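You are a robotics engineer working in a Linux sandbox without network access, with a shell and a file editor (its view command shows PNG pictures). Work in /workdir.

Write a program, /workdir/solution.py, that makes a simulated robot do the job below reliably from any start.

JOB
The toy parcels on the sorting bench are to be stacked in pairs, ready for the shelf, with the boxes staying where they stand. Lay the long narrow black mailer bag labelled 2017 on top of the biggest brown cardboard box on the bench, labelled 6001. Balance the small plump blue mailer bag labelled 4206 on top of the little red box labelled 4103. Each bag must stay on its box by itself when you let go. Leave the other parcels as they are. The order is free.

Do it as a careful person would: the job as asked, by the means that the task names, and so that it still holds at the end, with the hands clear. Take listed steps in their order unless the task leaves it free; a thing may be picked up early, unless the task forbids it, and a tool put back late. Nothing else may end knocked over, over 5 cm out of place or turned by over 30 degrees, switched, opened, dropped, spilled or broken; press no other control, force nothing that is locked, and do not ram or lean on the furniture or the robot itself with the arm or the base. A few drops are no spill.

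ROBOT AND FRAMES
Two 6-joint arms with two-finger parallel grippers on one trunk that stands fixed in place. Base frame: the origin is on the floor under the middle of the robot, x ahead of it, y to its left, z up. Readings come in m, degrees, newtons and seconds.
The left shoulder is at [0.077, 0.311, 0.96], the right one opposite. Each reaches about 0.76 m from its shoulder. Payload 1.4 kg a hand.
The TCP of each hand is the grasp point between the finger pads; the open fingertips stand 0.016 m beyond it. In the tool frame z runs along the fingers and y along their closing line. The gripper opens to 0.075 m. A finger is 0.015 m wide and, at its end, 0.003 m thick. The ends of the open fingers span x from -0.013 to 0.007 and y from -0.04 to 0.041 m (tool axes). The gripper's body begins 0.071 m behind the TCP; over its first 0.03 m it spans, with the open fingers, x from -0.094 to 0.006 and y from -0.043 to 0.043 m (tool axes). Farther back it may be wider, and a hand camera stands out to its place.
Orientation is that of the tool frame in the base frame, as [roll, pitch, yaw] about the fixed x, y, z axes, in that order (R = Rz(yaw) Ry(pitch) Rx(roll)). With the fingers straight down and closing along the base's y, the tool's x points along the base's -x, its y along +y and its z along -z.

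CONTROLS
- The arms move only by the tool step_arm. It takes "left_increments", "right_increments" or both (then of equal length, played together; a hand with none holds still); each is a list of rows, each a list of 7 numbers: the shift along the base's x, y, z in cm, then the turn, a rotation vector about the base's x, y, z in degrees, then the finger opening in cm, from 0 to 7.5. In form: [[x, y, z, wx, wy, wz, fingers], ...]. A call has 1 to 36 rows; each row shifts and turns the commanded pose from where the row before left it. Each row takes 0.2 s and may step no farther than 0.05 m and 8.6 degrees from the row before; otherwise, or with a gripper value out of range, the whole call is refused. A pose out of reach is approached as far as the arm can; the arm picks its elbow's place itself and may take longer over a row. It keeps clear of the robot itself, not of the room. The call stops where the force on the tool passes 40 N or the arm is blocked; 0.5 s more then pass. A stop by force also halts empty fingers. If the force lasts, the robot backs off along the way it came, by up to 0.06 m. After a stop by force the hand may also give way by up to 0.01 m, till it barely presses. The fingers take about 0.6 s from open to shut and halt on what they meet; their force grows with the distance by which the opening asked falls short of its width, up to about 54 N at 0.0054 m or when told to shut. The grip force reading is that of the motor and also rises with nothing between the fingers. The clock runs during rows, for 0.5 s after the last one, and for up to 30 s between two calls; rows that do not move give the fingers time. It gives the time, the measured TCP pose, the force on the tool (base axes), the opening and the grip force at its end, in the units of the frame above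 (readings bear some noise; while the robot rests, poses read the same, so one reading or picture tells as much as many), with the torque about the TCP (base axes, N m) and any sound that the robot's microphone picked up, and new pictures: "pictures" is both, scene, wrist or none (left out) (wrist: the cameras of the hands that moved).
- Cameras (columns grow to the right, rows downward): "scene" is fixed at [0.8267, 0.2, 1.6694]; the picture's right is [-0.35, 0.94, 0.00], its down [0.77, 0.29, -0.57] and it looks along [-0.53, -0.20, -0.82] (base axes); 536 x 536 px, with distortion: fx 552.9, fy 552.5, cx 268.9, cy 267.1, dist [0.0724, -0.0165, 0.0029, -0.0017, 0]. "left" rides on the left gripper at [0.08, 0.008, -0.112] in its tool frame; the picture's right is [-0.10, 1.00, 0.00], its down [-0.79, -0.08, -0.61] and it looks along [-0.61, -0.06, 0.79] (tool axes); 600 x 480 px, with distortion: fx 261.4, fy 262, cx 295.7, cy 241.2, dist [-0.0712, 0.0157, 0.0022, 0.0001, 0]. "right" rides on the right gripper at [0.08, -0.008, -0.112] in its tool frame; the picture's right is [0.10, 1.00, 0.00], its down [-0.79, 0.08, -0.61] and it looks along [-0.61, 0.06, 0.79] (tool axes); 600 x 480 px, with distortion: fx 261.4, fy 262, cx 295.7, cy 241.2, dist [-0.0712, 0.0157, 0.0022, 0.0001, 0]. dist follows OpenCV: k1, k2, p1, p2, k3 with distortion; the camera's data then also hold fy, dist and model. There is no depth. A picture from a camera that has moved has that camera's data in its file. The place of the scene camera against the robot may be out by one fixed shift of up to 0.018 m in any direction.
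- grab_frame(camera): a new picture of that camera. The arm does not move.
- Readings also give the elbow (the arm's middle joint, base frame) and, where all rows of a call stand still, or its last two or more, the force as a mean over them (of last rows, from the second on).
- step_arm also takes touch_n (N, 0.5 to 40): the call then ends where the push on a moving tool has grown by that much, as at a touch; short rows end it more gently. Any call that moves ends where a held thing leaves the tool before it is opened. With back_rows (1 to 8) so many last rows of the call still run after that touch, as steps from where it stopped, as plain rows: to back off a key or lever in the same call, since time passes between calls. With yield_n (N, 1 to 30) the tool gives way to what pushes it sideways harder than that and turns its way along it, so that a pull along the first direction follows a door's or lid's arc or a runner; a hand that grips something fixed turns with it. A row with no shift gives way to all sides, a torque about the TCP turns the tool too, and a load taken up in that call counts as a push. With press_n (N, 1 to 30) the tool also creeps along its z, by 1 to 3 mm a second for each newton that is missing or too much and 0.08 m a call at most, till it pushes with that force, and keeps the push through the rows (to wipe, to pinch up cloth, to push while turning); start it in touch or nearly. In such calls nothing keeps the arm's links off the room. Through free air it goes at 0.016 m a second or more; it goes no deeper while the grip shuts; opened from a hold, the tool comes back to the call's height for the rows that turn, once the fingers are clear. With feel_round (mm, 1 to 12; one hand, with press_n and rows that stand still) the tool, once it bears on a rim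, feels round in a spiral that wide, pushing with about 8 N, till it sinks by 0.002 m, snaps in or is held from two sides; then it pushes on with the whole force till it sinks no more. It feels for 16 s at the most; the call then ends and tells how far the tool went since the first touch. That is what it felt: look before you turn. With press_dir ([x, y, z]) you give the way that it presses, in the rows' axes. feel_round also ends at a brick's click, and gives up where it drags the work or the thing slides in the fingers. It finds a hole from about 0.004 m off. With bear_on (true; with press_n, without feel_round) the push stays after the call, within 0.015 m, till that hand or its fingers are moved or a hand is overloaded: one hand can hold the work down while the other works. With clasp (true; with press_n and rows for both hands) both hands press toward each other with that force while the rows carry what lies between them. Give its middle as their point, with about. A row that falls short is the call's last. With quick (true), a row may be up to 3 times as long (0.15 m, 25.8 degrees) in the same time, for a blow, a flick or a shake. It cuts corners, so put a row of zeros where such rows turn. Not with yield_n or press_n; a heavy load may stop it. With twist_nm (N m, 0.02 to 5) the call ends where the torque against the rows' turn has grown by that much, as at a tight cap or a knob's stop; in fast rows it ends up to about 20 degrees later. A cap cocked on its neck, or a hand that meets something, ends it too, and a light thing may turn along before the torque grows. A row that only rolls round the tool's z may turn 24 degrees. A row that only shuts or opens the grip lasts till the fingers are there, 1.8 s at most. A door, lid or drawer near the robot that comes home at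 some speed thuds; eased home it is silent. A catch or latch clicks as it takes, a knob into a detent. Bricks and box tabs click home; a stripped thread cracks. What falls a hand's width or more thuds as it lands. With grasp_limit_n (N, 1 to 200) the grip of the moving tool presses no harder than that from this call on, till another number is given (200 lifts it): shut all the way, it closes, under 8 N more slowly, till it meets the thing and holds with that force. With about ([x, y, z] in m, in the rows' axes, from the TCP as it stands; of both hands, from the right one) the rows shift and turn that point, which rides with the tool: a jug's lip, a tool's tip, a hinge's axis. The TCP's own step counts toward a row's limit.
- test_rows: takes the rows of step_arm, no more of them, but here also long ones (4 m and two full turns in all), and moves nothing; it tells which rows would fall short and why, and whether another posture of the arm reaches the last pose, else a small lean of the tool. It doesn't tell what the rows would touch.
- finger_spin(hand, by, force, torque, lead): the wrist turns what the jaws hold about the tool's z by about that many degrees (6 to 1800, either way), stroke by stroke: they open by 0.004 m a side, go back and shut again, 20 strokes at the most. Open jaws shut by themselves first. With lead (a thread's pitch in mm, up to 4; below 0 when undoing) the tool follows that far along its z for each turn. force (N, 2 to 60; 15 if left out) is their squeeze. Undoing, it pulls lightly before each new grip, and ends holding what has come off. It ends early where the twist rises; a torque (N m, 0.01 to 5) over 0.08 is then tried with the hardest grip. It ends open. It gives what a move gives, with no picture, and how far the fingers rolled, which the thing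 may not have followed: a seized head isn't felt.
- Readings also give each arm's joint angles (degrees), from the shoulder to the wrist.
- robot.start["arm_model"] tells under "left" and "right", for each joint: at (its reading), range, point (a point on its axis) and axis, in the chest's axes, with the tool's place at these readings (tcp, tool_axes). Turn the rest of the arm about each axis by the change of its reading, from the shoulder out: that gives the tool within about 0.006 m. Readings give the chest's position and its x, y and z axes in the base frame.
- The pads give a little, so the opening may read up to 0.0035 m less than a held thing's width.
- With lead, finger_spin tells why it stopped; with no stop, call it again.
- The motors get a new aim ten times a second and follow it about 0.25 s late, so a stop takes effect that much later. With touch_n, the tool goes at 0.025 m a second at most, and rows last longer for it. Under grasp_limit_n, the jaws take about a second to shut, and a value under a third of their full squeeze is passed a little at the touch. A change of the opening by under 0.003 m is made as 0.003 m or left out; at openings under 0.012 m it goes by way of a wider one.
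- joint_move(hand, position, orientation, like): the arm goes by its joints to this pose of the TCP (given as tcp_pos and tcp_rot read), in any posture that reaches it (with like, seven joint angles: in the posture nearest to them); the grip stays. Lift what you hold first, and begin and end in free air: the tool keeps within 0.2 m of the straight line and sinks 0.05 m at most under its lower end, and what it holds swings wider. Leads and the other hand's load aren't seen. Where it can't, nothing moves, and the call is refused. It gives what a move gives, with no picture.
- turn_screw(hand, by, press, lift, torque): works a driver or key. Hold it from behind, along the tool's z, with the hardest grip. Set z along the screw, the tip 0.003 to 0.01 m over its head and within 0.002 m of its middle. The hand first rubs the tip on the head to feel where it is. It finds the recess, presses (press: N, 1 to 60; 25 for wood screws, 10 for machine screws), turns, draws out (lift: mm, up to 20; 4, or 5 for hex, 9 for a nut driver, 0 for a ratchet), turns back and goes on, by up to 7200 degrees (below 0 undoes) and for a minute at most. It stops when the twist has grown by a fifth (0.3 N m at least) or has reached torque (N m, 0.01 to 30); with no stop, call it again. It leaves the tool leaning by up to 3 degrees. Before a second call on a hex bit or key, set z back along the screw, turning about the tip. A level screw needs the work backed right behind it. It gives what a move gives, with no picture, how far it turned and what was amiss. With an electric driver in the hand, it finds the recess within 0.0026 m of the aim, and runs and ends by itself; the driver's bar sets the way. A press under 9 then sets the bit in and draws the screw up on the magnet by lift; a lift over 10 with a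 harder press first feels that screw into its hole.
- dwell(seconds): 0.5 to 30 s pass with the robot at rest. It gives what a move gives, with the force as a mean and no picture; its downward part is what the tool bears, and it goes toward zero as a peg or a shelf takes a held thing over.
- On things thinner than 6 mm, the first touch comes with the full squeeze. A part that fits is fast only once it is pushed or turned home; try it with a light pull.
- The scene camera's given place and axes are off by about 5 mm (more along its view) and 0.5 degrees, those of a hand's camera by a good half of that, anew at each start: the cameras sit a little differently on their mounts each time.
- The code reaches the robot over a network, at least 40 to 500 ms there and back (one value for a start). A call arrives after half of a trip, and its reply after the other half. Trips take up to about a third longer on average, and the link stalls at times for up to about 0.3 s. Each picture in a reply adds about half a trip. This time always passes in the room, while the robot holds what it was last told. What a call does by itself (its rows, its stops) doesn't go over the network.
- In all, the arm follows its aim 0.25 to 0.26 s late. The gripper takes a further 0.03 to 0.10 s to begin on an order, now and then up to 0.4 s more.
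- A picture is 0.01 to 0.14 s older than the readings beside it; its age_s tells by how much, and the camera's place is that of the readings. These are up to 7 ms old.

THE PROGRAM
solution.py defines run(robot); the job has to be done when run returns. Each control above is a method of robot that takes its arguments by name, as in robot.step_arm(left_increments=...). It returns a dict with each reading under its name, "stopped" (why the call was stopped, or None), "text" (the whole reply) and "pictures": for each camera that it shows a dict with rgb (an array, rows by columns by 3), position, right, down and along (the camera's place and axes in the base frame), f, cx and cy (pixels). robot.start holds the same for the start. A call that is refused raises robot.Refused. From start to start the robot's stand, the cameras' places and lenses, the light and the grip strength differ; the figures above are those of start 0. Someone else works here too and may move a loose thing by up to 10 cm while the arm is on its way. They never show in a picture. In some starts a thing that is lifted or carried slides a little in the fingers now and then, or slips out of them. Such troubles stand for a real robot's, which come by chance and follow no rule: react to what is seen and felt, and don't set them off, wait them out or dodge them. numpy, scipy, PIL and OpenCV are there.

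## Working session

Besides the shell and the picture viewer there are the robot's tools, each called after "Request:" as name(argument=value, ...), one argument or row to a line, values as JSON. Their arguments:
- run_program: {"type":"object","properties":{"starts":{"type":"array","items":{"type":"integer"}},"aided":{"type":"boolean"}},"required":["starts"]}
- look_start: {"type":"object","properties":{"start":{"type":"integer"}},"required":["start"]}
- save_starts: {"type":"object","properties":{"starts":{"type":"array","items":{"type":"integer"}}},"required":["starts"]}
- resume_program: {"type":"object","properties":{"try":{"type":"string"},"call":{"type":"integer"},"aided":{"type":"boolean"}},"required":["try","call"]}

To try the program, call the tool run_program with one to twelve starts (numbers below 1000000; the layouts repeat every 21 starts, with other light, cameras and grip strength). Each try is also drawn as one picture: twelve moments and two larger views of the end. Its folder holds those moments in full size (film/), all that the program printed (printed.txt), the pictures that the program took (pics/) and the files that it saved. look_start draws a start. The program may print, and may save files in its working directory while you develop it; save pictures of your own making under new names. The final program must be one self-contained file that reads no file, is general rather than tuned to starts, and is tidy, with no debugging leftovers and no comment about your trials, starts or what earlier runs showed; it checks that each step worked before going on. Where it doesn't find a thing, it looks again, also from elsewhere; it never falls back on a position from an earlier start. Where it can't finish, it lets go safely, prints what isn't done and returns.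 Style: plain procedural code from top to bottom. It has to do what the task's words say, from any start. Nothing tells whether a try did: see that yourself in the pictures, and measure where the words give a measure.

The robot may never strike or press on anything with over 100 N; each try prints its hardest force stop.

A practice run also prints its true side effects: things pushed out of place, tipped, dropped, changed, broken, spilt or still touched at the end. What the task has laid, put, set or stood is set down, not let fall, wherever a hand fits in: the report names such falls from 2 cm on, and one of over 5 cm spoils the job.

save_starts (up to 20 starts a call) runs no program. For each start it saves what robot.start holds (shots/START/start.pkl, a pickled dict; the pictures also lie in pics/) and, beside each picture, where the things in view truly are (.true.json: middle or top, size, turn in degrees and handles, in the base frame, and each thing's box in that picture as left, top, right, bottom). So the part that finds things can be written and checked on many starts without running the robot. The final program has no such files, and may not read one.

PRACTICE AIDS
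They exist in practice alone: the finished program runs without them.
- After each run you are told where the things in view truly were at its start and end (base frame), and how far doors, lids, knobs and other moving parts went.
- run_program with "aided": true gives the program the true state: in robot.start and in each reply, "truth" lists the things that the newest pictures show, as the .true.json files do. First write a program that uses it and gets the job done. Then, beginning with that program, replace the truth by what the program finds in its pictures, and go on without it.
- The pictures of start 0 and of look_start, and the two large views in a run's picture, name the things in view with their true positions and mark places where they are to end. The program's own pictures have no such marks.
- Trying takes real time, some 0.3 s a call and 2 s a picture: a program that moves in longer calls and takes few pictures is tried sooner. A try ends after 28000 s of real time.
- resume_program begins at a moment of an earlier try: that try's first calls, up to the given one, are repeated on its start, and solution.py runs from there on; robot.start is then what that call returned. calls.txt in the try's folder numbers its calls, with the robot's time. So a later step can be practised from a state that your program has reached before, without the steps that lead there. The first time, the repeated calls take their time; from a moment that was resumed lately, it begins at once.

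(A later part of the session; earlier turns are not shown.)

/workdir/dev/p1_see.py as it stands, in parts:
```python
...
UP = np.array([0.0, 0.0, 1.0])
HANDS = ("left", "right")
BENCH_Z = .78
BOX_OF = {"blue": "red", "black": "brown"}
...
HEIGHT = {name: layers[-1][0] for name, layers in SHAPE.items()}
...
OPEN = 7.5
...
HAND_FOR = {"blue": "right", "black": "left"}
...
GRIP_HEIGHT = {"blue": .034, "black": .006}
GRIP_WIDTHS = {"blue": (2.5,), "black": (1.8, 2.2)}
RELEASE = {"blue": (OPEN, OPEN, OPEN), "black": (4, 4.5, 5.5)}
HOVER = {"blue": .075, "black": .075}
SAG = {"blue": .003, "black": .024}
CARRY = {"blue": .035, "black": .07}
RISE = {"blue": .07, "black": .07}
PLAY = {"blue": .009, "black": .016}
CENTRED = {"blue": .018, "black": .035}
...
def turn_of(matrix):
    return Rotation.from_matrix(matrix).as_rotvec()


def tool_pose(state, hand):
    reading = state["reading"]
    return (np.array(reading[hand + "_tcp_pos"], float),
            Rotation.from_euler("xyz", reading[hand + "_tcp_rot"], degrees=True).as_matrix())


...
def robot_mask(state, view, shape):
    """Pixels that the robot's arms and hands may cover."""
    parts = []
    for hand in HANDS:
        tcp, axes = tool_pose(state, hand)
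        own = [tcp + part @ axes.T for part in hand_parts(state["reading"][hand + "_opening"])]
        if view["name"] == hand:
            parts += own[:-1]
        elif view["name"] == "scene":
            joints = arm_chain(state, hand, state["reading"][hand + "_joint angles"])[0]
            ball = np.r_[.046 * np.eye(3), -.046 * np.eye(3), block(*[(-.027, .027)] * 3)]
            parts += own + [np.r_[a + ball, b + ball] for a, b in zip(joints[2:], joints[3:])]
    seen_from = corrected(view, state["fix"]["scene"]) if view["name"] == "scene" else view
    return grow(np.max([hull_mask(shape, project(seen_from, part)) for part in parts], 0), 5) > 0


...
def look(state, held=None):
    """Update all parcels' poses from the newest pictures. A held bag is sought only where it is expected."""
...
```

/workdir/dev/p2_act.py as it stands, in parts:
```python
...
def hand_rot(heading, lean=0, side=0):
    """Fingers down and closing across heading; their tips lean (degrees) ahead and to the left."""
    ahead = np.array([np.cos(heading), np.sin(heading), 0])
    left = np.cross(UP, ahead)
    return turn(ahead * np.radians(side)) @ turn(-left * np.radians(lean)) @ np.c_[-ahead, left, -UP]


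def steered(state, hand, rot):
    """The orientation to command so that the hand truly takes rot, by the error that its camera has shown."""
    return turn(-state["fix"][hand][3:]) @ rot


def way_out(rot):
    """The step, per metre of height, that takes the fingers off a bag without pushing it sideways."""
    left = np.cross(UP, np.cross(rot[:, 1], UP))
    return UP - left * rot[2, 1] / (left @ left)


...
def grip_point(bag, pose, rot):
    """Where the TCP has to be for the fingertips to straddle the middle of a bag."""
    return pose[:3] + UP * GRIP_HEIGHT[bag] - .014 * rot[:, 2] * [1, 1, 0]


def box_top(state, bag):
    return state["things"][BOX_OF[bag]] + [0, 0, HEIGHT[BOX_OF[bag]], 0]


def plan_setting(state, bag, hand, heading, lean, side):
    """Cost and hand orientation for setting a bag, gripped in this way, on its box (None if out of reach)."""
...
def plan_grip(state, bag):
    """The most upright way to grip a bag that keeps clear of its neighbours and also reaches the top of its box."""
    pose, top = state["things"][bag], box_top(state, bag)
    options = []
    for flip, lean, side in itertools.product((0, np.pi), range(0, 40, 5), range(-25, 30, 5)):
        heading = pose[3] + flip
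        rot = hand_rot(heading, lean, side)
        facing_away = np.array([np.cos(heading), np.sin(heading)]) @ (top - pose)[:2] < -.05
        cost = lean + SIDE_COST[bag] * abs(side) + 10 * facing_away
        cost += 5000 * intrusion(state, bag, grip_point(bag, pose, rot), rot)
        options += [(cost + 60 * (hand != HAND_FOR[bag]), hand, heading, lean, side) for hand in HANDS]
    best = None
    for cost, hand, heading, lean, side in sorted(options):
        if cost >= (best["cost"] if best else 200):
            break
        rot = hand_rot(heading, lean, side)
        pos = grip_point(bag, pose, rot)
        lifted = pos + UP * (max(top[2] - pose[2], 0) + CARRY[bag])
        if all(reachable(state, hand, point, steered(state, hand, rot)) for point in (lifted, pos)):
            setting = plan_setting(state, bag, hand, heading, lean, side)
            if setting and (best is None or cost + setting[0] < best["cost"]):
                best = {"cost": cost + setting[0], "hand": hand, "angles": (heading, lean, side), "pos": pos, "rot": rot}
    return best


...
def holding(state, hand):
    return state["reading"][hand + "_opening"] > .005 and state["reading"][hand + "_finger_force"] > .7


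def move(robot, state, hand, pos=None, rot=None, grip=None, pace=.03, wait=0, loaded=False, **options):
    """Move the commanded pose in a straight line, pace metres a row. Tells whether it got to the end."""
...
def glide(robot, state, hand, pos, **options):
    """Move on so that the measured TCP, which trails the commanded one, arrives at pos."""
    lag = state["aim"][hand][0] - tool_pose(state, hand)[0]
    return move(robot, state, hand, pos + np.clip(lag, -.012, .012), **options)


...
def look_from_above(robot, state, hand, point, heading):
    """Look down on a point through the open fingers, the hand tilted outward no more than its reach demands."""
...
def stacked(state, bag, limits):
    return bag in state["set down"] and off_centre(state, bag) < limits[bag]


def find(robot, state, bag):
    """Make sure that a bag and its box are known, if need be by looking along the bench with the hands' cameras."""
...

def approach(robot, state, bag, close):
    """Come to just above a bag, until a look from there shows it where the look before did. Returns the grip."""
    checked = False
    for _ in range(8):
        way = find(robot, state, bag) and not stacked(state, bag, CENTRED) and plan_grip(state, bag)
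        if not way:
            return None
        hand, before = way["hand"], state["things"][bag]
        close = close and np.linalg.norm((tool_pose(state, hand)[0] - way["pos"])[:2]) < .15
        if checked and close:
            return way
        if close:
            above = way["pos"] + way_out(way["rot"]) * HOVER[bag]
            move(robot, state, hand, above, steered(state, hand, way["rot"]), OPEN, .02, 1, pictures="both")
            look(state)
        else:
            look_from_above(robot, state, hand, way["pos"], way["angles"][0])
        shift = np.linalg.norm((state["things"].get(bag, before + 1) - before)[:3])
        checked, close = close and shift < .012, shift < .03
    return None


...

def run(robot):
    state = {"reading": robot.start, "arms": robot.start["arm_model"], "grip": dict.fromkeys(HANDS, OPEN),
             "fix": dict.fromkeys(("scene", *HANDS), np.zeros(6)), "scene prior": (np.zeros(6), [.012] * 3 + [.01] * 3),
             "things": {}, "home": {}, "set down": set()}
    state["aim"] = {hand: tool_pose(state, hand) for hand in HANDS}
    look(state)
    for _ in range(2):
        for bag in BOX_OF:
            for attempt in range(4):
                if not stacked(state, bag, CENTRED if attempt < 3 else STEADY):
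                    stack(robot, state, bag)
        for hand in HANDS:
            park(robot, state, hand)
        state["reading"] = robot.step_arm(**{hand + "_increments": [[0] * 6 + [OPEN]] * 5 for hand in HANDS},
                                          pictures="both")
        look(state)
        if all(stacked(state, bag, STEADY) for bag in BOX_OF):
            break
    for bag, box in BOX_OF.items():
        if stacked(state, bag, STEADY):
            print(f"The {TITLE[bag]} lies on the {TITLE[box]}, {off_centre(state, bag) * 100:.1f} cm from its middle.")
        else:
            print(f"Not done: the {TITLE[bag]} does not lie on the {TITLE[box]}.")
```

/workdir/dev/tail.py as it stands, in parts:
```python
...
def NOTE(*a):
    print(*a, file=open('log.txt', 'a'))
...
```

View /workdir/runs/010_start1/film.png

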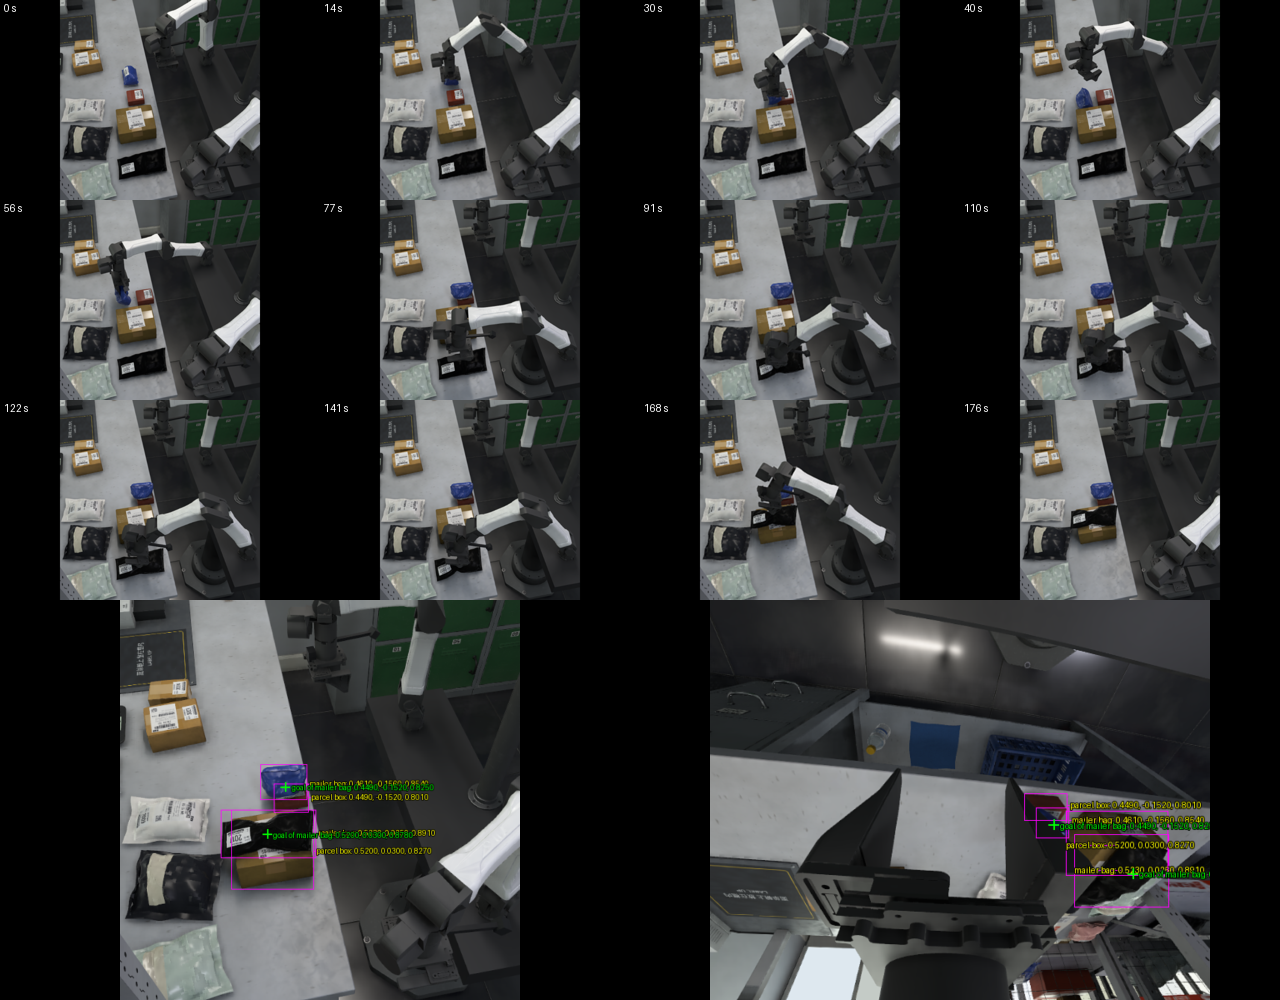

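```bash
cd /workdir/dev; cp p2_act.py p2_v1.py; python3 - <<'EOF'
s=open('p2_act.py').read()
a=s.index('def approach(robot'); b=s.index('def run(robot)')
new='''def shifted(state, name, before):
    """How far a parcel has gone from its pose before; infinite if it is no longer seen."""
    return np.linalg.norm((state["things"][name] - before)[:3]) if name in state["things"] else np.inf


def approach(robot, state, bag, close):
    """Come to just above a bag, until a look from there shows it where the look before did. Returns the grip."""
    checked = False
    for _ in range(8):
        way = find(robot, state, bag) and not stacked(state, bag, CENTRED) and plan_grip(state, bag)
        if not way:
            return None
        hand, before = way["hand"], state["things"][bag]
        tcp, rot = tool_pose(state, hand)
        close = close and np.linalg.norm((tcp - way["pos"])[:2]) < .15
        if checked and close and np.linalg.norm(turn_of(rot @ way["rot"].T)) < .4:
            return way
        if close:
            above = way["pos"] + way_out(way["rot"]) * HOVER[bag]
            move(robot, state, hand, above, steered(state, hand, way["rot"]), OPEN, .02, 1, pictures="both")
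            look(state)
        else:
            look_from_above(robot, state, hand, way["pos"], way["angles"][0])
        checked, close = close and shifted(state, bag, before) < .012, shifted(state, bag, before) < .03
    return None


def pinch(robot, state, bag, way, width):
    """Lower the open fingers over a bag and, if it is still between them, close them to width. Tells whether they hold it."""
    hand, before = way["hand"], state["things"][bag]
    move(robot, state, hand, way["pos"] + way_out(way["rot"]) * (HOVER[bag] - .02), steered(state, hand, way["rot"]), pace=.012)
    if not glide(robot, state, hand, way["pos"], pace=.012, wait=1, pictures="both"):
        return False
    look(state)
    if shifted(state, bag, before) > .03:
        return False
    for opening in (5.5, 4):
        move(robot, state, hand, grip=opening)
    move(robot, state, hand, grip=width, wait=2)
    return holding(state, hand)


def let_go(robot, state, bag, hand):
    """Open the fingers by stages and draw them up off the bag."""
    pos, rot = tool_pose(state, hand)
    first, second, third = np.maximum(RELEASE[bag], state["grip"][hand]).tolist()
    move(robot, state, hand, grip=(state["grip"][hand] + first) / 2)
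    move(robot, state, hand, grip=first, wait=2)
    move(robot, state, hand, pos + way_out(rot) * .025, grip=second, pace=.006)
    glide(robot, state, hand, pos + way_out(rot) * (RISE[bag] - .01), grip=third, pace=.01)


def look_at_load(robot, state, bag, way, pos, rot, pace=.02):
    """Carry a bag to pos and see how it hangs there. Tells whether it is still held."""
    hand = way["hand"]
    glide(robot, state, hand, pos, rot=steered(state, hand, rot), pace=pace, wait=1, loaded=True, pictures="both")
    if not holding(state, hand):
        return False
    tcp = tool_pose(state, hand)[0]
    usual = -grip_point(bag, np.zeros(4), rot) - UP * SAG[bag]
    state["things"][bag] = np.r_[tcp + usual + way["slid"], heading_of(rot)]
    look(state, held=bag)
    seen = state["things"][bag][:3] - tcp - usual
    way["slid"] = seen - np.clip(seen, -PLAY[bag], PLAY[bag])
    NOTE("   slid", seen * 1000)
    return True


def deliver(robot, state, bag, way):
    """Lift a gripped bag, carry it over its box and lower it until it is seen to rest there. Tells whether it does."""
    hand, box, rot, taken = way["hand"], BOX_OF[bag], way["rot"], tool_pose(state, way["hand"])[0]
    pos = aside = np.r_[taken[:2], max(BENCH_Z + HEIGHT[box] + GRIP_HEIGHT[bag] + CARRY[bag], taken[2] + .03)]
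    way["slid"] = np.zeros(3)
    move(robot, state, hand, taken + UP * .03, pace=.008, wait=1, loaded=True)
    for _ in range(10):
        if not (holding(state, hand) and look_at_load(robot, state, bag, way, pos, rot)):
            return False
        setting = box in state["things"] and plan_setting(state, bag, hand, *way["angles"])
        if not setting:
            if pos is aside:
                break
            pos, rot = aside, way["rot"]
            continue
        rot, before = setting[1], state["things"][box]
        target = grip_point(bag, box_top(state, bag), rot) + UP * SAG[bag] - way["slid"]
        over_box = pos is not aside and np.linalg.norm((target - tool_pose(state, hand)[0])[:2]) < PLAY[bag]
        pos = target + UP * (CARRY[bag] - SAG[bag])
        if over_box:
            move(robot, state, hand, target + UP * .012, pace=.01, loaded=True)
            if not (holding(state, hand) and look_at_load(robot, state, bag, way, target, rot, .005)):
                return False
            if shifted(state, box, before) < .012:
                return True
            move(robot, state, hand, np.r_[target[:2], pos[2]], pace=.01, loaded=True)
            pos, rot = aside, way["rot"]
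    move(robot, state, hand, aside, steered(state, hand, way["rot"]), pace=.02, loaded=True)
    move(robot, state, hand, taken + UP * SAG[bag], pace=.01, loaded=True)
    return False


def stack(robot, state, bag):
    """One go at taking a bag and setting it on its box, ending with a look at what came of it."""
    for stage, width in enumerate(GRIP_WIDTHS[bag]):
        way = approach(robot, state, bag, close=stage > 0)
        if way is None:
            return
        hand = way["hand"]
        state["set down"].discard(bag)
        NOTE("   way", way["hand"], np.round([np.degrees(way["angles"][0]), *way["angles"][1:], way["cost"]]))
        gripped = pinch(robot, state, bag, way, width)
        if gripped and width == GRIP_WIDTHS[bag][-1] and deliver(robot, state, bag, way):
            state["set down"].add(bag)
            state["things"][bag][2] = box_top(state, bag)[2]
        left_at, rot = tool_pose(state, hand)
        let_go(robot, state, bag, hand)
        if not gripped:
            break
    if bag not in state["set down"]:
        state["things"].pop(bag, None)
    look_from_above(robot, state, hand, np.r_[left_at[:2], max(left_at[2] - .02, BENCH_Z + GRIP_HEIGHT[bag])], heading_of(rot))


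'''
s=s[:a]+new+s[b:]
s=s.replace('''def steered(state''','''def heading_of(rot):
    return np.arctan2(-rot[0, 1], rot[1, 1])


def steered(state''',1)
s=s.replace('''        options += [(cost + 60 * (hand != HAND_FOR[bag]), hand, heading, lean, side) for hand in HANDS]
''','''        for hand in HANDS:
            swing = np.linalg.norm(turn_of(hand_rot(heading) @ hand_rot(heading_of(tool_pose(state, hand)[1])).T))
            options.append((cost + 4 * swing + 60 * (hand != HAND_FOR[bag]), hand, heading, lean, side))
''')
open('p2_act.py','w').write(s)
EOF
cat > build.sh <<'EOF'
cd /workdir/dev && cat p1_see.py p2_act.py tail.py > ../solution.py && python3 -c "import ast;ast.parse(open('/workdir/solution.py').read())" && python3 -m pyflakes ../solution.py 2>/dev/null; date
EOF
sh build.sh
```

```text
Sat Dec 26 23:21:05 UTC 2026
```

Request:
run_program(
  starts=[0,1,3,7,8,9,10,11,12,13,14,15],
)

```text
start 0: the program ran to its end; ended at 162 s after 82 calls; force stops 0; side effects: none; picture: runs/011_start0/film.png
truly, at the start (base frame, m): mailer bag middle [0.416, 0.276, 0.805], turned 0.0 degrees; parcel box middle [0.42, 0.08, 0.827], turned -90.0 degrees; mailer bag middle [0.41, -0.27, 0.821], turned -90.0 degrees; parcel box middle [0.4, -0.11, 0.801], turned -90.0 degrees
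truly, at the end (base frame, m): mailer bag middle [0.414, 0.072, 0.891]; parcel box middle [0.42, 0.08, 0.827], turned -90.0 degrees; mailer bag middle [0.399, -0.11, 0.856]; parcel box middle [0.4, -0.11, 0.801], turned -90.0 degrees; parcel box middle [0.65, -0.425, 0.815], turned -84.0 degrees
The blue bag 4206 lies on the red box 4103, 0.3 cm from its middle.
The black bag 2017 lies on the brown box 6001, 1.2 cm from its middle.

start 1: the program ran to its end; ended at 105 s after 53 calls; force stops 0; side effects: none; picture: runs/011_start1/film.png
truly, at the start (base frame, m): mailer bag middle [0.516, 0.226, 0.805], turned 0.0 degrees; parcel box middle [0.52, 0.03, 0.827], turned -90.0 degrees; mailer bag middle [0.51, -0.32, 0.821], turned -90.0 degrees; parcel box middle [0.5, -0.16, 0.801], turned -90.0 degrees
truly, at the end (base frame, m): mailer bag middle [0.511, 0.026, 0.891]; parcel box middle [0.52, 0.03, 0.827], turned -90.0 degrees; mailer bag middle [0.506, -0.162, 0.855]; parcel box middle [0.5, -0.16, 0.801], turned -90.0 degrees
The blue bag 4206 lies on the red box 4103, 0.6 cm from its middle.
The black bag 2017 lies on the brown box 6001, 1.0 cm from its middle.

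start 3: the program ran to its end; ended at 104 s after 55 calls; force stops 0; side effects: none; picture: runs/011_start3/film.png
truly, at the start (base frame, m): mailer bag middle [0.416, 0.276, 0.805], turned 0.0 degrees; parcel box middle [0.42, 0.08, 0.827], turned -90.0 degrees; mailer bag middle [0.41, -0.27, 0.821], turned -90.0 degrees; parcel box middle [0.4, -0.11, 0.801], turned -90.0 degrees; mailer bag middle [0.682, -0.089, 0.807], turned -90.0 degrees
truly, at the end (base frame, m): mailer bag middle [0.422, 0.079, 0.891]; parcel box middle [0.42, 0.08, 0.827], turned -90.0 degrees; mailer bag middle [0.403, -0.115, 0.857]; parcel box middle [0.4, -0.11, 0.801], turned -90.0 degrees; parcel box middle [0.65, -0.425, 0.815], turned -84.0 degrees
The blue bag 4206 lies on the red box 4103, 0.7 cm from its middle.
The black bag 2017 lies on the brown box 6001, 0.3 cm from its middle.

start 7: the program ran to its end; ended at 173 s after 83 calls; force stops 0; side effects: none; picture: runs/011_start7/film.png
truly, at the start (base frame, m): mailer bag middle [0.516, 0.226, 0.805], turned 0.0 degrees; parcel box middle [0.52, 0.03, 0.827], turned -90.0 degrees; mailer bag middle [0.51, -0.32, 0.821], turned -90.0 degrees; parcel box middle [0.5, -0.16, 0.801], turned -90.0 degrees
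truly, at the end (base frame, m): mailer bag middle [0.519, 0.029, 0.891]; parcel box middle [0.52, 0.03, 0.827], turned -90.0 degrees; mailer bag middle [0.5, -0.157, 0.856]; parcel box middle [0.5, -0.16, 0.801], turned -90.0 degrees
The blue bag 4206 lies on the red box 4103, 0.5 cm from its middle.
The black bag 2017 lies on the brown box 6001, 0.1 cm from its middle.

start 8: the program ran to its end; ended at 104 s after 53 calls; force stops 0; side effects: none; picture: runs/011_start8/film.png
truly, at the start (base frame, m): mailer bag middle [0.466, 0.226, 0.805], turned 0.0 degrees; parcel box middle [0.47, 0.03, 0.827], turned -90.0 degrees; mailer bag middle [0.46, -0.32, 0.821], turned -90.0 degrees; parcel box middle [0.45, -0.16, 0.801], turned -90.0 degrees
truly, at the end (base frame, m): mailer bag middle [0.466, 0.032, 0.892]; parcel box middle [0.47, 0.03, 0.827], turned -90.0 degrees; mailer bag middle [0.451, -0.164, 0.856]; parcel box middle [0.45, -0.16, 0.801], turned -90.0 degrees
The blue bag 4206 lies on the red box 4103, 0.3 cm from its middle.
The black bag 2017 lies on the brown box 6001, 0.8 cm from its middle.

start 9: the program ran to its end; ended at 193 s after 86 calls; force stops 0; side effects: none; picture: runs/011_start9/film.png
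truly, at the start (base frame, m): mailer bag middle [0.416, 0.276, 0.805], turned 0.0 degrees; parcel box middle [0.42, 0.08, 0.827], turned -90.0 degrees; mailer bag middle [0.41, -0.27, 0.821], turned -90.0 degrees; parcel box middle [0.4, -0.11, 0.801], turned -90.0 degrees
truly, at the end (base frame, m): mailer bag middle [0.409, 0.071, 0.891]; parcel box middle [0.42, 0.08, 0.827], turned -90.0 degrees; mailer bag middle [0.403, -0.108, 0.857]; parcel box middle [0.4, -0.11, 0.801], turned -90.0 degrees; parcel box middle [0.65, -0.425, 0.815], turned -84.0 degrees
The blue bag 4206 lies on the red box 4103, 0.4 cm from its middle.
The black bag 2017 lies on the brown box 6001, 1.2 cm from its middle.

start 10: the program ran to its end; ended at 117 s after 52 calls; force stops 0; side effects: none; picture: runs/011_start10/film.png
truly, at the start (base frame, m): mailer bag middle [0.516, 0.226, 0.805], turned 0.0 degrees; parcel box middle [0.52, 0.03, 0.827], turned -90.0 degrees; mailer bag middle [0.51, -0.32, 0.821], turned -90.0 degrees; parcel box middle [0.5, -0.16, 0.801], turned -90.0 degrees
truly, at the end (base frame, m): mailer bag middle [0.507, 0.031, 0.892]; parcel box middle [0.52, 0.03, 0.827], turned -90.0 degrees; mailer bag middle [0.502, -0.162, 0.856]; parcel box middle [0.5, -0.16, 0.801], turned -90.0 degrees
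The blue bag 4206 lies on the red box 4103, 0.3 cm from its middle.
The black bag 2017 lies on the brown box 6001, 0.9 cm from its middle.

start 11: the program ran to its end; ended at 133 s after 52 calls; force stops 0; side effects: none; picture: runs/011_start11/film.png
truly, at the start (base frame, m): mailer bag middle [0.466, 0.226, 0.805], turned 0.0 degrees; parcel box middle [0.47, 0.03, 0.827], turned -90.0 degrees; mailer bag middle [0.46, -0.32, 0.821], turned -90.0 degrees; parcel box middle [0.45, -0.16, 0.801], turned -90.0 degrees
truly, at the end (base frame, m): mailer bag middle [0.46, 0.019, 0.891]; parcel box middle [0.47, 0.03, 0.827], turned -90.0 degrees; mailer bag middle [0.459, -0.163, 0.856]; parcel box middle [0.45, -0.16, 0.801], turned -90.0 degrees
The blue bag 4206 lies on the red box 4103, 0.8 cm from its middle.
The black bag 2017 lies on the brown box 6001, 1.4 cm from its middle.

start 12: the program ran to its end; ended at 182 s after 81 calls; force stops 0; side effects: none; picture: runs/011_start12/film.png
truly, at the start (base frame, m): mailer bag middle [0.516, 0.226, 0.805], turned 0.0 degrees; parcel box middle [0.52, 0.03, 0.827], turned -90.0 degrees; mailer bag middle [0.51, -0.32, 0.821], turned -90.0 degrees; parcel box middle [0.5, -0.16, 0.801], turned -90.0 degrees
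truly, at the end (base frame, m): mailer bag middle [0.513, 0.025, 0.891]; parcel box middle [0.52, 0.03, 0.827], turned -90.0 degrees; mailer bag middle [0.494, -0.154, 0.857]; parcel box middle [0.5, -0.16, 0.801], turned -90.0 degrees
truly, parts that move: flat kitchen scale tare button slides from 0 (shut) to 2 (open) mm: -0 at the start, -0 to -0 on the way, -0 at the end
The blue bag 4206 lies on the red box 4103, 0.6 cm from its middle.
The black bag 2017 lies on the brown box 6001, 0.6 cm from its middle.

start 13: the program ran to its end; ended at 115 s after 53 calls; force stops 0; side effects: none; picture: runs/011_start13/film.png
truly, at the start (base frame, m): mailer bag middle [0.466, 0.226, 0.805], turned 0.0 degrees; parcel box middle [0.47, 0.03, 0.827], turned -90.0 degrees; mailer bag middle [0.46, -0.32, 0.821], turned -90.0 degrees; parcel box middle [0.45, -0.16, 0.801], turned -90.0 degrees
truly, at the end (base frame, m): mailer bag middle [0.463, 0.021, 0.891]; parcel box middle [0.47, 0.03, 0.827], turned -90.0 degrees; mailer bag middle [0.448, -0.161, 0.856]; parcel box middle [0.45, -0.16, 0.801], turned -90.0 degrees
The blue bag 4206 lies on the red box 4103, 0.4 cm from its middle.
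The black bag 2017 lies on the brown box 6001, 1.4 cm from its middle.

start 14: the program ran to its end; ended at 130 s after 54 calls; force stops 0; side effects: none; picture: runs/011_start14/film.png
truly, at the start (base frame, m): mailer bag middle [0.516, 0.226, 0.805], turned 0.0 degrees; parcel box middle [0.52, 0.03, 0.827], turned -90.0 degrees; mailer bag middle [0.51, -0.32, 0.821], turned -90.0 degrees; parcel box middle [0.5, -0.16, 0.801], turned -90.0 degrees
truly, at the end (base frame, m): mailer bag middle [0.52, 0.036, 0.891]; parcel box middle [0.52, 0.03, 0.827], turned -90.0 degrees; mailer bag middle [0.499, -0.157, 0.856]; parcel box middle [0.5, -0.16, 0.801], turned -90.0 degrees
The blue bag 4206 lies on the red box 4103, 0.2 cm from its middle.
The black bag 2017 lies on the brown box 6001, 0.5 cm from its middle.

start 15: the program ran to its end; ended at 121 s after 57 calls; force stops 0; side effects: none; picture: runs/011_start15/film.png
truly, at the start (base frame, m): mailer bag middle [0.466, 0.226, 0.805], turned 0.0 degrees; parcel box middle [0.47, 0.03, 0.827], turned -90.0 degrees; mailer bag middle [0.46, -0.32, 0.821], turned -90.0 degrees; parcel box middle [0.45, -0.16, 0.801], turned -90.0 degrees
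truly, at the end (base frame, m): mailer bag middle [0.467, 0.026, 0.891]; parcel box middle [0.47, 0.03, 0.827], turned -90.0 degrees; mailer bag middle [0.445, -0.161, 0.856]; parcel box middle [0.45, -0.16, 0.801], turned -90.0 degrees
The blue bag 4206 lies on the red box 4103, 0.7 cm from its middle.
The black bag 2017 lies on the brown box 6001, 0.3 cm from its middle.
```

```bash
cd /workdir/dev; cat > brief.py <<'EOF'
import sys,re,glob
def brief(d,full=False):
    out=[]
    L=open(d+'/log.txt').read().split('\n')
    last=''
    for i,l in enumerate(L):
        m=re.match(r'  (\w) t=([\d.]+) p=\[(.*?)\] .* Fz=(\S+) o=(\S+) gf=(\S+) (.*)',l)
        if m:
            last=f"{m[1]} t{float(m[2]):.0f} {[int(round(float(x)*1000)) for x in m[3].split()]} o{float(m[5])*1000:.0f} g{m[6]}".replace(', ',',')
            if 'left the tool' in m[7] and float(m[6])<.8: out.append('   LOST '+last)
            elif 'reach' in m[7]: out.append('   REACH '+last)
            elif m[7].strip() and 'left the tool' not in m[7]: out.append('   STOP '+last+m[7][:100])
        elif l.startswith('LOOK'):
            parts=l.split(' {')[0]
            k=parts.split()[0]
            seg={p.split()[0]:p for p in re.sub(r'^LOOK\d+ (blue|black)? ','',parts).split(' | ') if p.strip()}
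            keep=[('blue','red'),('black','brown')][last.startswith('l')] if last and not full else ('blue','red','black','brown')
            out.append(f"{k[4:]} {last} :: "+' | '.join(seg.get(n,n+' MISSING') for n in keep))
        elif l.strip().startswith('slid'): out[-1]+=' s'+str([int(round(float(x))) for x in re.findall(r'-?[\d.]+',l)]).replace(' ','')
        elif l.strip(): out.append(l)
    return '\n'.join(out)
if __name__=='__main__':
    for s in sys.argv[2:]:
        print('==',s); print(brief(f'/workdir/runs/{sys.argv[1]}_start{s}'))
EOF
python3 brief.py 011 0 7
```

```text
== 0
0  :: blue 1.36 [404,-264,781] 89 | red 1.13 [396,-103,779] 179 | black 1.01 [417,289,779] 2 | brown 1.12 [417,88,779] 0
1 r t5 [402,-284,967] o75 g0.1 :: blue 1.38/1.37 [406,-265,780] 89 | red 1.11/1.10 [400,-103,780] 179
2 r t8 [407,-266,893] o75 g0.1 :: blue 0.50/-0.62 [344,-289,780] 90 | red 0.90/0.90 [400,-104,783] 180
3 r t11 [347,-307,962] o75 g0.0 :: blue 1.65/1.64 [344,-291,780] 90 | red 1.11/1.11 [400,-104,780] 179
4 r t14 [345,-290,891] o75 g0.0 :: blue 0.89/0.89 [346,-291,779] 90 | red 0.68/0.68 [401,-104,780] 180
   way right [90.  0.  0. 15.]
5 r t18 [350,-290,815] o75 g0.0 :: blue 0.60/0.59 [349,-293,777] 91 | red 0.45/0.45 [400,-105,780] 180
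6 r t28 [351,-291,892] o25 g5.6 :: blue  [344,-292,850] 90 | red 0.46/0.46 [401,-104,780] 179 s[-7,-1,-5]
7 r t32 [403,-103,896] o25 g5.2 :: blue  [398,-105,854] 91 | red 0.42/0.42 [401,-101,781] 1 s[-5,-2,-5]
8 r t35 [400,-99,857] o25 g5.2 :: blue  [395,-102,816] 94 | red 0.24/0.24 [397,-101,779] 1 s[-5,-3,-4]
9 r t43 [389,-123,982] o75 g0.0 :: blue 1.32/1.32 [397,-104,823] 91 | red 0.21/0.21 [399,-102,780] 1
10 l t50 [394,293,935] o75 g0.1 :: black 1.20/1.20 [422,281,779] 1 | brown 1.26/1.26 [422,79,776] 0
11 l t53 [422,284,863] o75 g0.1 :: black 0.67/0.67 [422,277,780] 2 | brown 1.25/1.25 [423,76,779] 0
   way left [ 2. 10.  0. 10.]
12 l t57 [423,277,808] o75 g0.1 :: black 0.48/0.48 [422,277,783] 2 | brown 1.18/1.18 [422,76,780] 0
13 l t78 [420,277,859] o75 g0.1 :: black 0.51/0.51 [420,272,778] 173 | brown 1.25/1.25 [422,76,780] 0
   way left [-7. 10.  0. 12.]
14 l t82 [421,273,797] o75 g0.1 :: black 0.44/0.42 [419,271,781] 174 | brown 1.19/1.19 [422,77,780] 0
   LOST l t92 [423,274,886] o22 g0.0
15 l t99 [390,277,1013] o75 g0.1 :: black 0.72 [429,269,779] 169 | brown 1.80/1.80 [423,76,779] 0
16 l t102 [408,275,941] o75 g0.1 :: black 0.55/0.54 [429,269,782] 169 | brown 1.28/1.28 [423,75,778] 0
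17 l t104 [426,271,867] o75 g0.0 :: black 0.38/0.36 [425,269,778] 170 | brown 1.17/1.17 [423,75,781] 0
   way left [350.  10.   0.  12.]
18 l t109 [424,269,795] o75 g0.1 :: black 0.45/0.45 [424,271,780] 170 | brown 1.21/1.21 [422,76,780] 0
19 l t125 [423,270,863] o75 g0.1 :: black 0.44/0.36 [423,264,779] 176 | brown 1.15/1.15 [420,76,780] 0
   way left [356.   5.   0.   6.]
20 l t129 [422,261,797] o74 g0.0 :: black 0.43/0.43 [420,268,781] 172 | brown 1.23/1.23 [421,78,780] 0
21 l t140 [424,267,957] o22 g4.5 :: black  [413,267,925] 172 | brown 1.38/1.38 [421,79,781] 1 s[-13,0,-2]
22 l t144 [421,81,956] o22 g4.2 :: black  [408,82,924] 177 | brown 0.45/0.45 [422,81,781] 0 s[-14,1,-2]
23 l t147 [421,82,906] o22 g4.1 :: black  [409,83,878] 176 | brown 0.38/0.38 [420,81,780] 0 s[-13,1,2]
   REACH l t154 [422,80,971] o55 g0.0
24 l t156 [367,104,1035] o75 g0.0 :: black 1.03/1.01 [419,75,881] 171 | brown 0.47/0.47 [422,81,778] 0
25 l t160 [257,438,1006] o75 g0.0 :: black 0.49/0.44 [415,76,876] 171 | brown 0.49/0.49 [425,82,780] 0
== 7
0  :: blue 0.68 [512,-317,782] 90 | red 1.06 [501,-156,779] 180 | black 0.72 [517,232,781] 180 | brown 1.08 [519,35,779] 1
1 r t5 [495,-336,968] o75 g0.0 :: blue 1.43/1.40 [511,-317,779] 90 | red 1.24/1.22 [502,-157,779] 0
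2 r t8 [510,-320,895] o75 g0.1 :: blue 0.91/0.91 [509,-316,776] 90 | red 0.87/0.87 [502,-157,779] 0
   way right [90.  0.  0. 15.]
3 r t13 [512,-316,815] o75 g0.1 :: blue 0.59/0.59 [508,-317,781] 92 | red 0.45/0.44 [501,-157,780] 0
4 r t24 [518,-316,901] o24 g5.6 :: blue  [510,-314,862] 90 | red 0.36/0.36 [501,-159,780] 180 s[-8,1,-1]
5 r t28 [502,-162,894] o24 g5.6 :: blue  [494,-159,854] 92 | red 0.52/0.51 [501,-156,780] 180 s[-8,0,-3]
6 r t31 [502,-155,860] o24 g4.9 :: blue  [494,-154,822] 91 | red 0.36/0.36 [499,-157,779] 180 s[-9,1,-1]
7 r t39 [477,-182,985] o75 g0.0 :: blue 1.32/1.31 [498,-154,822] 91 | red 0.23/0.23 [499,-157,779] 0
8 l t47 [476,233,939] o75 g0.2 :: black 1.24/1.23 [521,225,778] 0 | brown 1.27/1.27 [523,25,779] 0
9 l t50 [514,224,853] o75 g0.1 :: black 0.88/0.87 [520,226,781] 1 | brown 1.33/1.33 [523,28,781] 0
   way left [ 1. 30.  0. 30.]
10 l t54 [523,224,805] o75 g0.1 :: black 0.51/0.47 [519,227,783] 178 | brown 1.15/1.14 [521,28,780] 0
11 l t74 [511,227,859] o75 g0.1 :: black 0.84/0.82 [516,233,780] 7 | brown 1.35/1.35 [521,29,780] 0
   way left [ 7. 30.  0. 32.]
12 l t78 [516,231,805] o75 g0.1 :: black 0.68/0.66 [514,235,783] 6 | brown 1.07/1.06 [520,29,780] 0
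13 l t96 [522,228,960] o21 g2.1 :: black  [538,230,927] 16 | brown 1.18/1.15 [517,30,782] 180 s[8,1,-3]
14 l t99 [510,28,950] o21 g1.6 :: black  [529,28,905] 7 | brown 0.64/0.63 [514,30,780] 0 s[13,0,-15]
15 l t109 [431,62,1047] o75 g0.1 :: black 1.01 [533,34,873] 12 | brown 0.50/0.49 [521,30,776] 1
16 l t112 [457,55,1028] o75 g0.1 :: black 1.12/1.12 [538,35,873] 12 | brown 0.52/0.52 [525,30,776] 0
17 l t115 [530,34,954] o75 g0.0 :: black 0.94/0.92 [536,35,874] 14 | brown 0.47/0.47 [525,30,779] 0
   way left [14. 30.  0. 32.]
18 l t119 [530,33,898] o75 g0.0 :: black 0.82/0.80 [534,36,877] 12 | brown 0.36/0.36 [525,30,778] 0
19 l t138 [527,32,959] o75 g0.0 :: black 0.89/0.89 [535,37,875] 15 | brown 0.51/0.51 [524,31,779] 0
   way left [15. 30.  0. 33.]
20 l t141 [530,34,896] o75 g0.0 :: black 0.82/0.82 [536,38,875] 15 | brown 0.39/0.39 [526,31,779] 0
21 l t152 [531,33,960] o22 g6.8 :: black  [540,39,935] 19 | brown 0.52/0.51 [529,31,780] 179 s[2,5,6]
22 l t154 [517,34,924] o22 g6.1 :: black  [519,28,900] 1 | brown 0.46/0.45 [525,30,783] 0 s[-5,-6,6]
23 l t158 [517,31,907] o22 g6.5 :: black  [519,27,882] 180 | brown 0.50/0.50 [525,26,781] 0 s[-6,-4,4]
24 l t166 [452,54,1032] o75 g0.1 :: black 0.91/0.91 [529,28,878] 176 | brown 0.49/0.49 [527,30,778] 0
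25 l t171 [262,438,1012] o75 g0.0 :: black 0.52/0.50 [527,29,876] 177 | brown 0.46/0.45 [528,29,780] 0
```

```bash
cd /workdir/dev; python3 brief.py 011 9 12 | cut -c1-150
```

```text
== 9
0  :: blue 1.38 [414,-280,778] 90 | red 1.55 [405,-111,782] 180 | black 1.07 [427,280,781] 180 | brown 1.84 [426,80,783] 180
1 r t8 [411,-299,962] o75 g0.0 :: blue 1.45/1.45 [414,-273,781] 90 | red 1.47/1.45 [406,-112,781] 0
2 r t12 [415,-274,894] o75 g0.1 :: blue 1.18/1.17 [413,-273,779] 90 | red 1.25/1.25 [404,-112,781] 1
   way right [90.  0.  0. 15.]
3 r t17 [411,-273,815] o75 g0.1 :: blue 0.61/0.59 [409,-273,783] 89 | red 0.80/0.80 [404,-115,782] 0
4 r t29 [413,-273,891] o23 g1.1 :: blue  [414,-273,838] 90 | red 0.75/0.75 [402,-118,782] 180 s[1,1,-15]
5 r t33 [404,-118,905] o23 g0.8 :: blue  [404,-122,852] 87 | red 0.31/0.31 [402,-116,782] 180 s[0,-5,-16]
6 r t47 [393,-142,989] o75 g0.0 :: blue 0.93 [408,-125,822] 90 | red 0.10/0.09 [403,-115,781] 0
7 r t50 [395,-148,1000] o75 g0.1 :: blue 0.93/0.92 [409,-125,822] 90 | red 0.10/0.09 [403,-113,781] 180
8 r t54 [411,-125,936] o75 g0.0 :: blue 0.92/0.92 [407,-123,821] 90 | red 0.11/0.11 [403,-111,780] 0
   way right [90.  0.  0. 15.]
9 r t58 [407,-123,856] o75 g0.0 :: blue 0.65/0.64 [405,-120,823] 89 | red 0.16/0.15 [402,-110,780] 0
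10 r t76 [391,-148,997] o75 g0.1 :: blue 0.88 [407,-126,821] 91 | red 0.15/0.14 [403,-110,780] 180
11 r t79 [394,-150,1004] o75 g0.0 :: blue 0.88/0.88 [407,-126,821] 90 | red 0.16/0.16 [403,-110,780] 180
12 r t83 [407,-128,933] o75 g0.1 :: blue 0.89/0.89 [406,-124,821] 91 | red 0.18/0.18 [403,-109,780] 0
   way right [91.  0.  0. 15.]
13 r t88 [407,-124,855] o75 g0.2 :: blue 0.59/0.59 [403,-122,821] 90 | red 0.20/0.20 [402,-108,780] 179
14 r t97 [406,-123,893] o26 g6.6 :: blue  [402,-120,855] 92 | red 0.31/0.31 [402,-107,780] 179 s[-3,3,-1]
15 r t99 [402,-109,895] o26 g6.4 :: blue  [399,-105,857] 90 | red 0.30/0.30 [401,-106,780] 179 s[-2,3,-1]
16 r t104 [402,-107,858] o26 g7.0 :: blue  [399,-104,821] 91 | red 0.15/0.15 [402,-106,779] 179 s[-2,3,-1]
17 r t113 [392,-129,983] o75 g0.1 :: blue 0.92/0.91 [405,-109,821] 90 | red 0.04/0.04 [402,-107,781] 180
18 l t121 [395,284,938] o75 g0.0 :: black 1.17/1.14 [425,278,780] 0 | brown 0.37/0.36 [425,75,778] 180
19 l t124 [422,279,866] o75 g0.0 :: black 1.00/1.00 [424,277,781] 1 | brown 0.34/0.32 [423,75,780] 178
   way left [1. 5. 0. 6.]
20 l t129 [423,278,804] o75 g0.0 :: black 0.77/0.76 [427,278,783] 2 | brown 0.32/0.32 [424,75,781] 179
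21 l t147 [425,277,856] o75 g0.0 :: black 0.82/0.71 [422,270,781] 168 | brown 0.32/0.32 [426,75,781] 179
   way left [-12.   5.   0.   8.]
22 l t152 [423,270,798] o75 g0.1 :: black 0.77/0.75 [428,263,785] 166 | brown 0.35/0.35 [421,74,781] 180
23 l t168 [428,270,951] o21 g4.0 :: black  [432,265,920] 169 | brown 0.84/0.84 [419,76,781] 179 s[2,-5,-1]
24 l t172 [418,75,961] o21 g4.4 :: black  [414,70,926] 2 | brown 0.56/0.56 [417,78,783] 180 s[-5,-5,-5]
25 l t176 [415,77,909] o21 g3.7 :: black  [411,66,876] 6 | brown 0.49/0.49 [424,78,782] 180 s[-5,-12,-3]
26 l t186 [362,99,1035] o75 g0.1 :: black 0.88/0.63 [414,71,874] 13 | brown 0.52/0.52 [424,76,781] 180
27 l t190 [261,439,1010] o75 g0.1 :: black 0.53/0.53 [414,73,872] 13 | brown 0.55/0.55 [425,78,781] 180
== 12
0  :: blue 0.78 [510,-320,780] 90 | red 1.37 [500,-160,779] 1 | black 0.80 [515,233,780] 1 | brown 1.05 [520,32,779] 0
1 r t5 [494,-339,966] o75 g0.1 :: blue 1.33/1.33 [511,-318,777] 90 | red 1.70/1.70 [500,-158,777] 1
2 r t9 [502,-320,889] o75 g0.1 :: blue 1.18/-0.49 [569,-334,778] 90 | red 1.28/1.27 [499,-157,779] 1
3 r t12 [541,-354,967] o75 g0.0 :: blue 1.42/1.42 [570,-334,777] 91 | red 1.30/1.30 [499,-157,778] 1
4 r t15 [561,-338,889] o75 g0.0 :: blue 1.10/1.10 [568,-335,776] 91 | red 1.18/1.18 [498,-158,778] 1
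   way right [91.  0. -5. 23.]
5 r t20 [568,-336,819] o75 g0.0 :: blue 0.59/0.59 [570,-335,775] 89 | red 0.92/0.90 [497,-157,779] 1
6 r t31 [567,-335,881] o25 g6.3 :: blue  [566,-334,836] 89 | red 0.93/0.93 [495,-156,779] 1 s[-2,0,-8]
7 r t35 [498,-158,891] o25 g6.2 :: blue  [500,-157,845] 89 | red 0.29/0.28 [498,-159,778] 0 s[1,1,-9]
8 r t39 [496,-158,863] o25 g6.0 :: blue  [498,-157,820] 83 | red 0.25/0.25 [501,-163,778] 1 s[1,1,-6]
9 r t48 [471,-185,991] o74 g0.0 :: blue 1.24/1.23 [496,-156,820] 86 | red 0.15/0.12 [500,-161,778] 180
10 l t56 [473,236,938] o75 g0.0 :: black 1.07/1.05 [523,230,780] 1 | brown 0.49/0.49 [523,26,778] 180
11 l t60 [513,229,857] o75 g0.0 :: black 0.86/0.86 [521,230,784] 1 | brown 0.56/0.56 [523,27,779] 180
   way left [ 1. 25.  0. 25.]
12 l t64 [523,227,809] o75 g0.1 :: black 0.57/0.56 [520,231,787] 1 | brown 0.90/0.88 [522,27,780] 0
13 l t81 [512,230,863] o75 g0.0 :: black 0.77/0.77 [522,229,782] 175 | brown 0.59/0.59 [522,28,780] 180
   way left [-5. 25.  0. 26.]
14 l t86 [521,230,801] o75 g0.2 :: black 0.50/0.47 [519,228,785] 172 | brown 0.94/0.90 [520,29,780] 180
15 l t99 [529,235,958] o21 g5.9 :: black  [539,231,942] 172 | brown 0.21/0.19 [523,31,780] 180 s[4,-3,15]
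16 l t104 [517,32,953] o21 g3.9 :: black  [518,25,925] 1 | brown 0.34/0.34 [519,28,781] 0 s[-5,-7,2]
   REACH l t113 [516,30,959] o55 g0.2
17 l t115 [440,61,1045] o75 g0.1 :: black 0.82 [535,52,872] 7 | brown 0.30/0.08 [528,41,780] 1
18 l t118 [459,75,1027] o75 g0.1 :: black 0.70/0.69 [536,48,873] 4 | brown 0.42/0.42 [530,40,778] 1
19 l t121 [528,48,955] o75 g0.0 :: black 0.63/0.61 [535,44,873] 6 | brown 0.39/0.39 [527,32,781] 1
   way left [ 6. 25.  0. 26.]
20 l t125 [534,40,898] o75 g0.1 :: black 0.67/0.66 [534,51,879] 10 | brown 0.28/0.28 [525,33,781] 0
   REACH l t143 [535,37,944] o55 g0.0
21 l t145 [527,49,948] o75 g0.1 :: black 0.74/0.74 [537,49,878] 20 | brown 0.40/0.40 [523,31,784] 180
   way left [20. 30.  0. 34.]
22 l t149 [535,43,895] o75 g0.0 :: black 0.81/0.78 [541,52,878] 23 | brown 0.29/0.29 [523,29,782] 180
   REACH l t158 [533,40,928] o23 g5.4
23 l t158 [533,40,928] o23 g5.4 :: black  [533,41,902] 22 | brown 0.27/0.27 [524,29,782] 180 s[-6,-1,4]
24 l t161 [517,30,940] o23 g4.6 :: black  [520,27,919] 178 | brown 0.31/0.31 [524,29,781] 0 s[-3,-3,9]
25 l t165 [517,28,904] o23 g4.9 :: black  [514,27,883] 180 | brown 0.37/0.26 [523,32,790] 1 s[-11,0,8]
26 l t175 [454,55,1029] o75 g0.1 :: black 0.57/0.55 [525,31,874] 2 | brown 0.43/0.38 [527,36,782] 0
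27 l t180 [262,437,1010] o75 g0.0 :: black 0.46/0.45 [523,32,873] 4 | brown 0.37/0.36 [527,36,780] 0
```

```bash
cd /workdir/runs; f(){ grep -v '^LOOK\|slid' $1/log.txt | awk -v a=$2 -v b=$3 '{split($2,t,"="); if (t[2]>=a && t[2]<=b) print}' | sed 's/stopped in row/S/; s/(left hand)//; s/(right hand)//; s/: the held thing left the tool;/L/' | cut -c1-120; echo; }; f 011_start9 17 40; f 011_start9 58 70; f 011_start0 82 93; f 011_start7 78 103; f 011_start12 99 115
```

```text
  r t=19.6 p=[ 0.41  -0.273  0.815] e=[-1. -1.  6.] Fz=4.3 o=0.0555 gf=2.6  
  r t=20.9 p=[ 0.41  -0.273  0.814] e=[-1. -1.  6.] Fz=1.8 o=0.0395 gf=5.4 S 1 L 
  r t=22.0 p=[ 0.41  -0.274  0.814] e=[-1. -2.  6.] Fz=2.3 o=0.0395 gf=5.0  
  r t=24.0 p=[ 0.411 -0.275  0.814] e=[-0. -3.  6.] Fz=1.1 o=0.0232 gf=3.4 S 3 L 
  r t=25.5 p=[ 0.412 -0.274  0.814] e=[ 0. -2.  5.] Fz=2.4 o=0.0232 gf=3.2  
  r t=27.6 p=[ 0.407 -0.273  0.835] e=[-4.  1. -9.] Fz=-3.2 o=0.0232 gf=1.1  
  r t=29.3 p=[ 0.413 -0.273  0.891] e=[-3.  2. -9.] Fz=-3.2 o=0.0232 gf=1.1  
  r t=33.2 p=[ 0.404 -0.118  0.905] e=[-0.  2. -3.] Fz=-2.4 o=0.0232 gf=0.8  
  r t=36.0 p=[ 0.402 -0.115  0.881] e=[0. 2. 1.] Fz=0.5 o=0.0232 gf=0.8  
  r t=37.6 p=[ 0.405 -0.118  0.866] e=[ 3.  1. -1.] Fz=0.9 o=0.0232 gf=0.6  
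  r t=39.8 p=[ 0.405 -0.118  0.866] e=[ 3.  1. -1.] Fz=-0.4 o=0.0503 gf=0.0  

  r t=58.5 p=[ 0.407 -0.123  0.856] e=[2. 1. 6.] Fz=1.4 o=0.075 gf=0.0  
  r t=61.2 p=[ 0.407 -0.122  0.856] e=[2. 1. 5.] Fz=1.2 o=0.055 gf=0.0  
  r t=62.5 p=[ 0.406 -0.122  0.855] e=[1. 1. 4.] Fz=1.2 o=0.0403 gf=1.5  
  r t=64.6 p=[ 0.406 -0.123  0.855] e=[ 1. -0.  4.] Fz=0.2 o=0.0248 gf=0.8 S 2 L 
  r t=66.1 p=[ 0.406 -0.123  0.854] e=[1. 0. 4.] Fz=0.7 o=0.0248 gf=0.8  
  r t=68.2 p=[ 0.403 -0.125  0.873] e=[ -3.  -2. -11.] Fz=-4.0 o=0.0248 gf=0.4  
  r t=69.5 p=[ 0.404 -0.124  0.875] e=[-2. -2. -9.] Fz=-2.2 o=0.0498 gf=0.1  

  l t=82.5 p=[0.421 0.273 0.797] e=[ 6.  2. 16.] Fz=7.7 o=0.075 gf=0.1  
  l t=84.8 p=[0.421 0.272 0.796] e=[ 6.  1. 15.] Fz=9.1 o=0.0541 gf=3.4  
  l t=86.3 p=[0.424 0.272 0.796] e=[ 9.  1. 15.] Fz=7.3 o=0.0398 gf=2.4  
  l t=88.0 p=[0.424 0.274 0.796] e=[ 9.  3. 14.] Fz=7.7 o=0.0229 gf=8.0  
  l t=90.0 p=[0.418 0.274 0.816] e=[ -6.   1. -10.] Fz=-3.0 o=0.0222 gf=4.9  
  l t=91.8 p=[0.423 0.274 0.886] e=[ -7.   0. -75.] Fz=0.5 o=0.0224 gf=0.0 S 4 L  
  l t=92.9 p=[0.423 0.274 0.886] e=[ 0. -0.  0.] Fz=-0.3 o=0.0314 gf=0.1  

  l t=78.5 p=[0.516 0.231 0.805] e=[ 4. -1. 14.] Fz=5.8 o=0.0747 gf=0.1  
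  l t=85.2 p=[0.516 0.233 0.804] e=[ 4.  1. 13.] Fz=5.9 o=0.0553 gf=1.4  
  l t=87.2 p=[0.517 0.234 0.805] e=[ 5.  2. 14.] Fz=1.5 o=0.0382 gf=3.1 S 1 L  
  l t=88.2 p=[0.517 0.233 0.804] e=[ 5.  1. 13.] Fz=5.0 o=0.0382 gf=3.3  
  l t=89.7 p=[0.52  0.234 0.806] e=[ 8.  2. 15.] Fz=1.7 o=0.0201 gf=5.8 S 1 L  
  l t=91.4 p=[0.519 0.231 0.804] e=[ 7. -1. 13.] Fz=4.9 o=0.0215 gf=3.3  
  l t=93.4 p=[0.511 0.233 0.819] e=[ -8.   2. -15.] Fz=-2.1 o=0.0212 gf=3.0  
  l t=95.6 p=[0.522 0.228 0.96 ] e=[-5. -1. -3.] Fz=-3.8 o=0.0209 gf=2.1  
  l t=99.3 p=[0.51  0.028 0.95 ] e=[-5. -3. -6.] Fz=-3.4 o=0.0209 gf=1.6  
  l t=101.8 p=[0.51  0.026 0.925] e=[ 4. -4.  8.] Fz=5.3 o=0.0206 gf=0.0  
  l t=102.8 p=[0.51  0.027 0.924] e=[ 4. -4.  7.] Fz=2.5 o=0.0302 gf=0.0  

  l t=99.2 p=[0.529 0.235 0.958] e=[-5.  1. -5.] Fz=-2.8 o=0.0208 gf=5.9  
  l t=103.5 p=[0.517 0.032 0.953] e=[-4.  3. -3.] Fz=-1.1 o=0.0208 gf=3.9  
  l t=106.3 p=[0.517 0.029 0.922] e=[4. 1. 4.] Fz=5.1 o=0.023 gf=0.4  
  l t=108.4 p=[0.52  0.029 0.922] e=[6. 2. 5.] Fz=-0.6 o=0.0308 gf=0.0  
  l t=110.0 p=[0.52  0.028 0.922] e=[7. 1. 5.] Fz=1.4 o=0.04 gf=0.0  
  l t=111.8 p=[0.517 0.03  0.948] e=[-0.  1.  1.] Fz=-1.9 o=0.0448 gf=0.0  
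  l t=113.1 p=[0.516 0.03  0.959] e=[ -2.   1. -22.] Fz=0.2 o=0.0548 gf=0.2  ["left hand out of reach, approached as far
```

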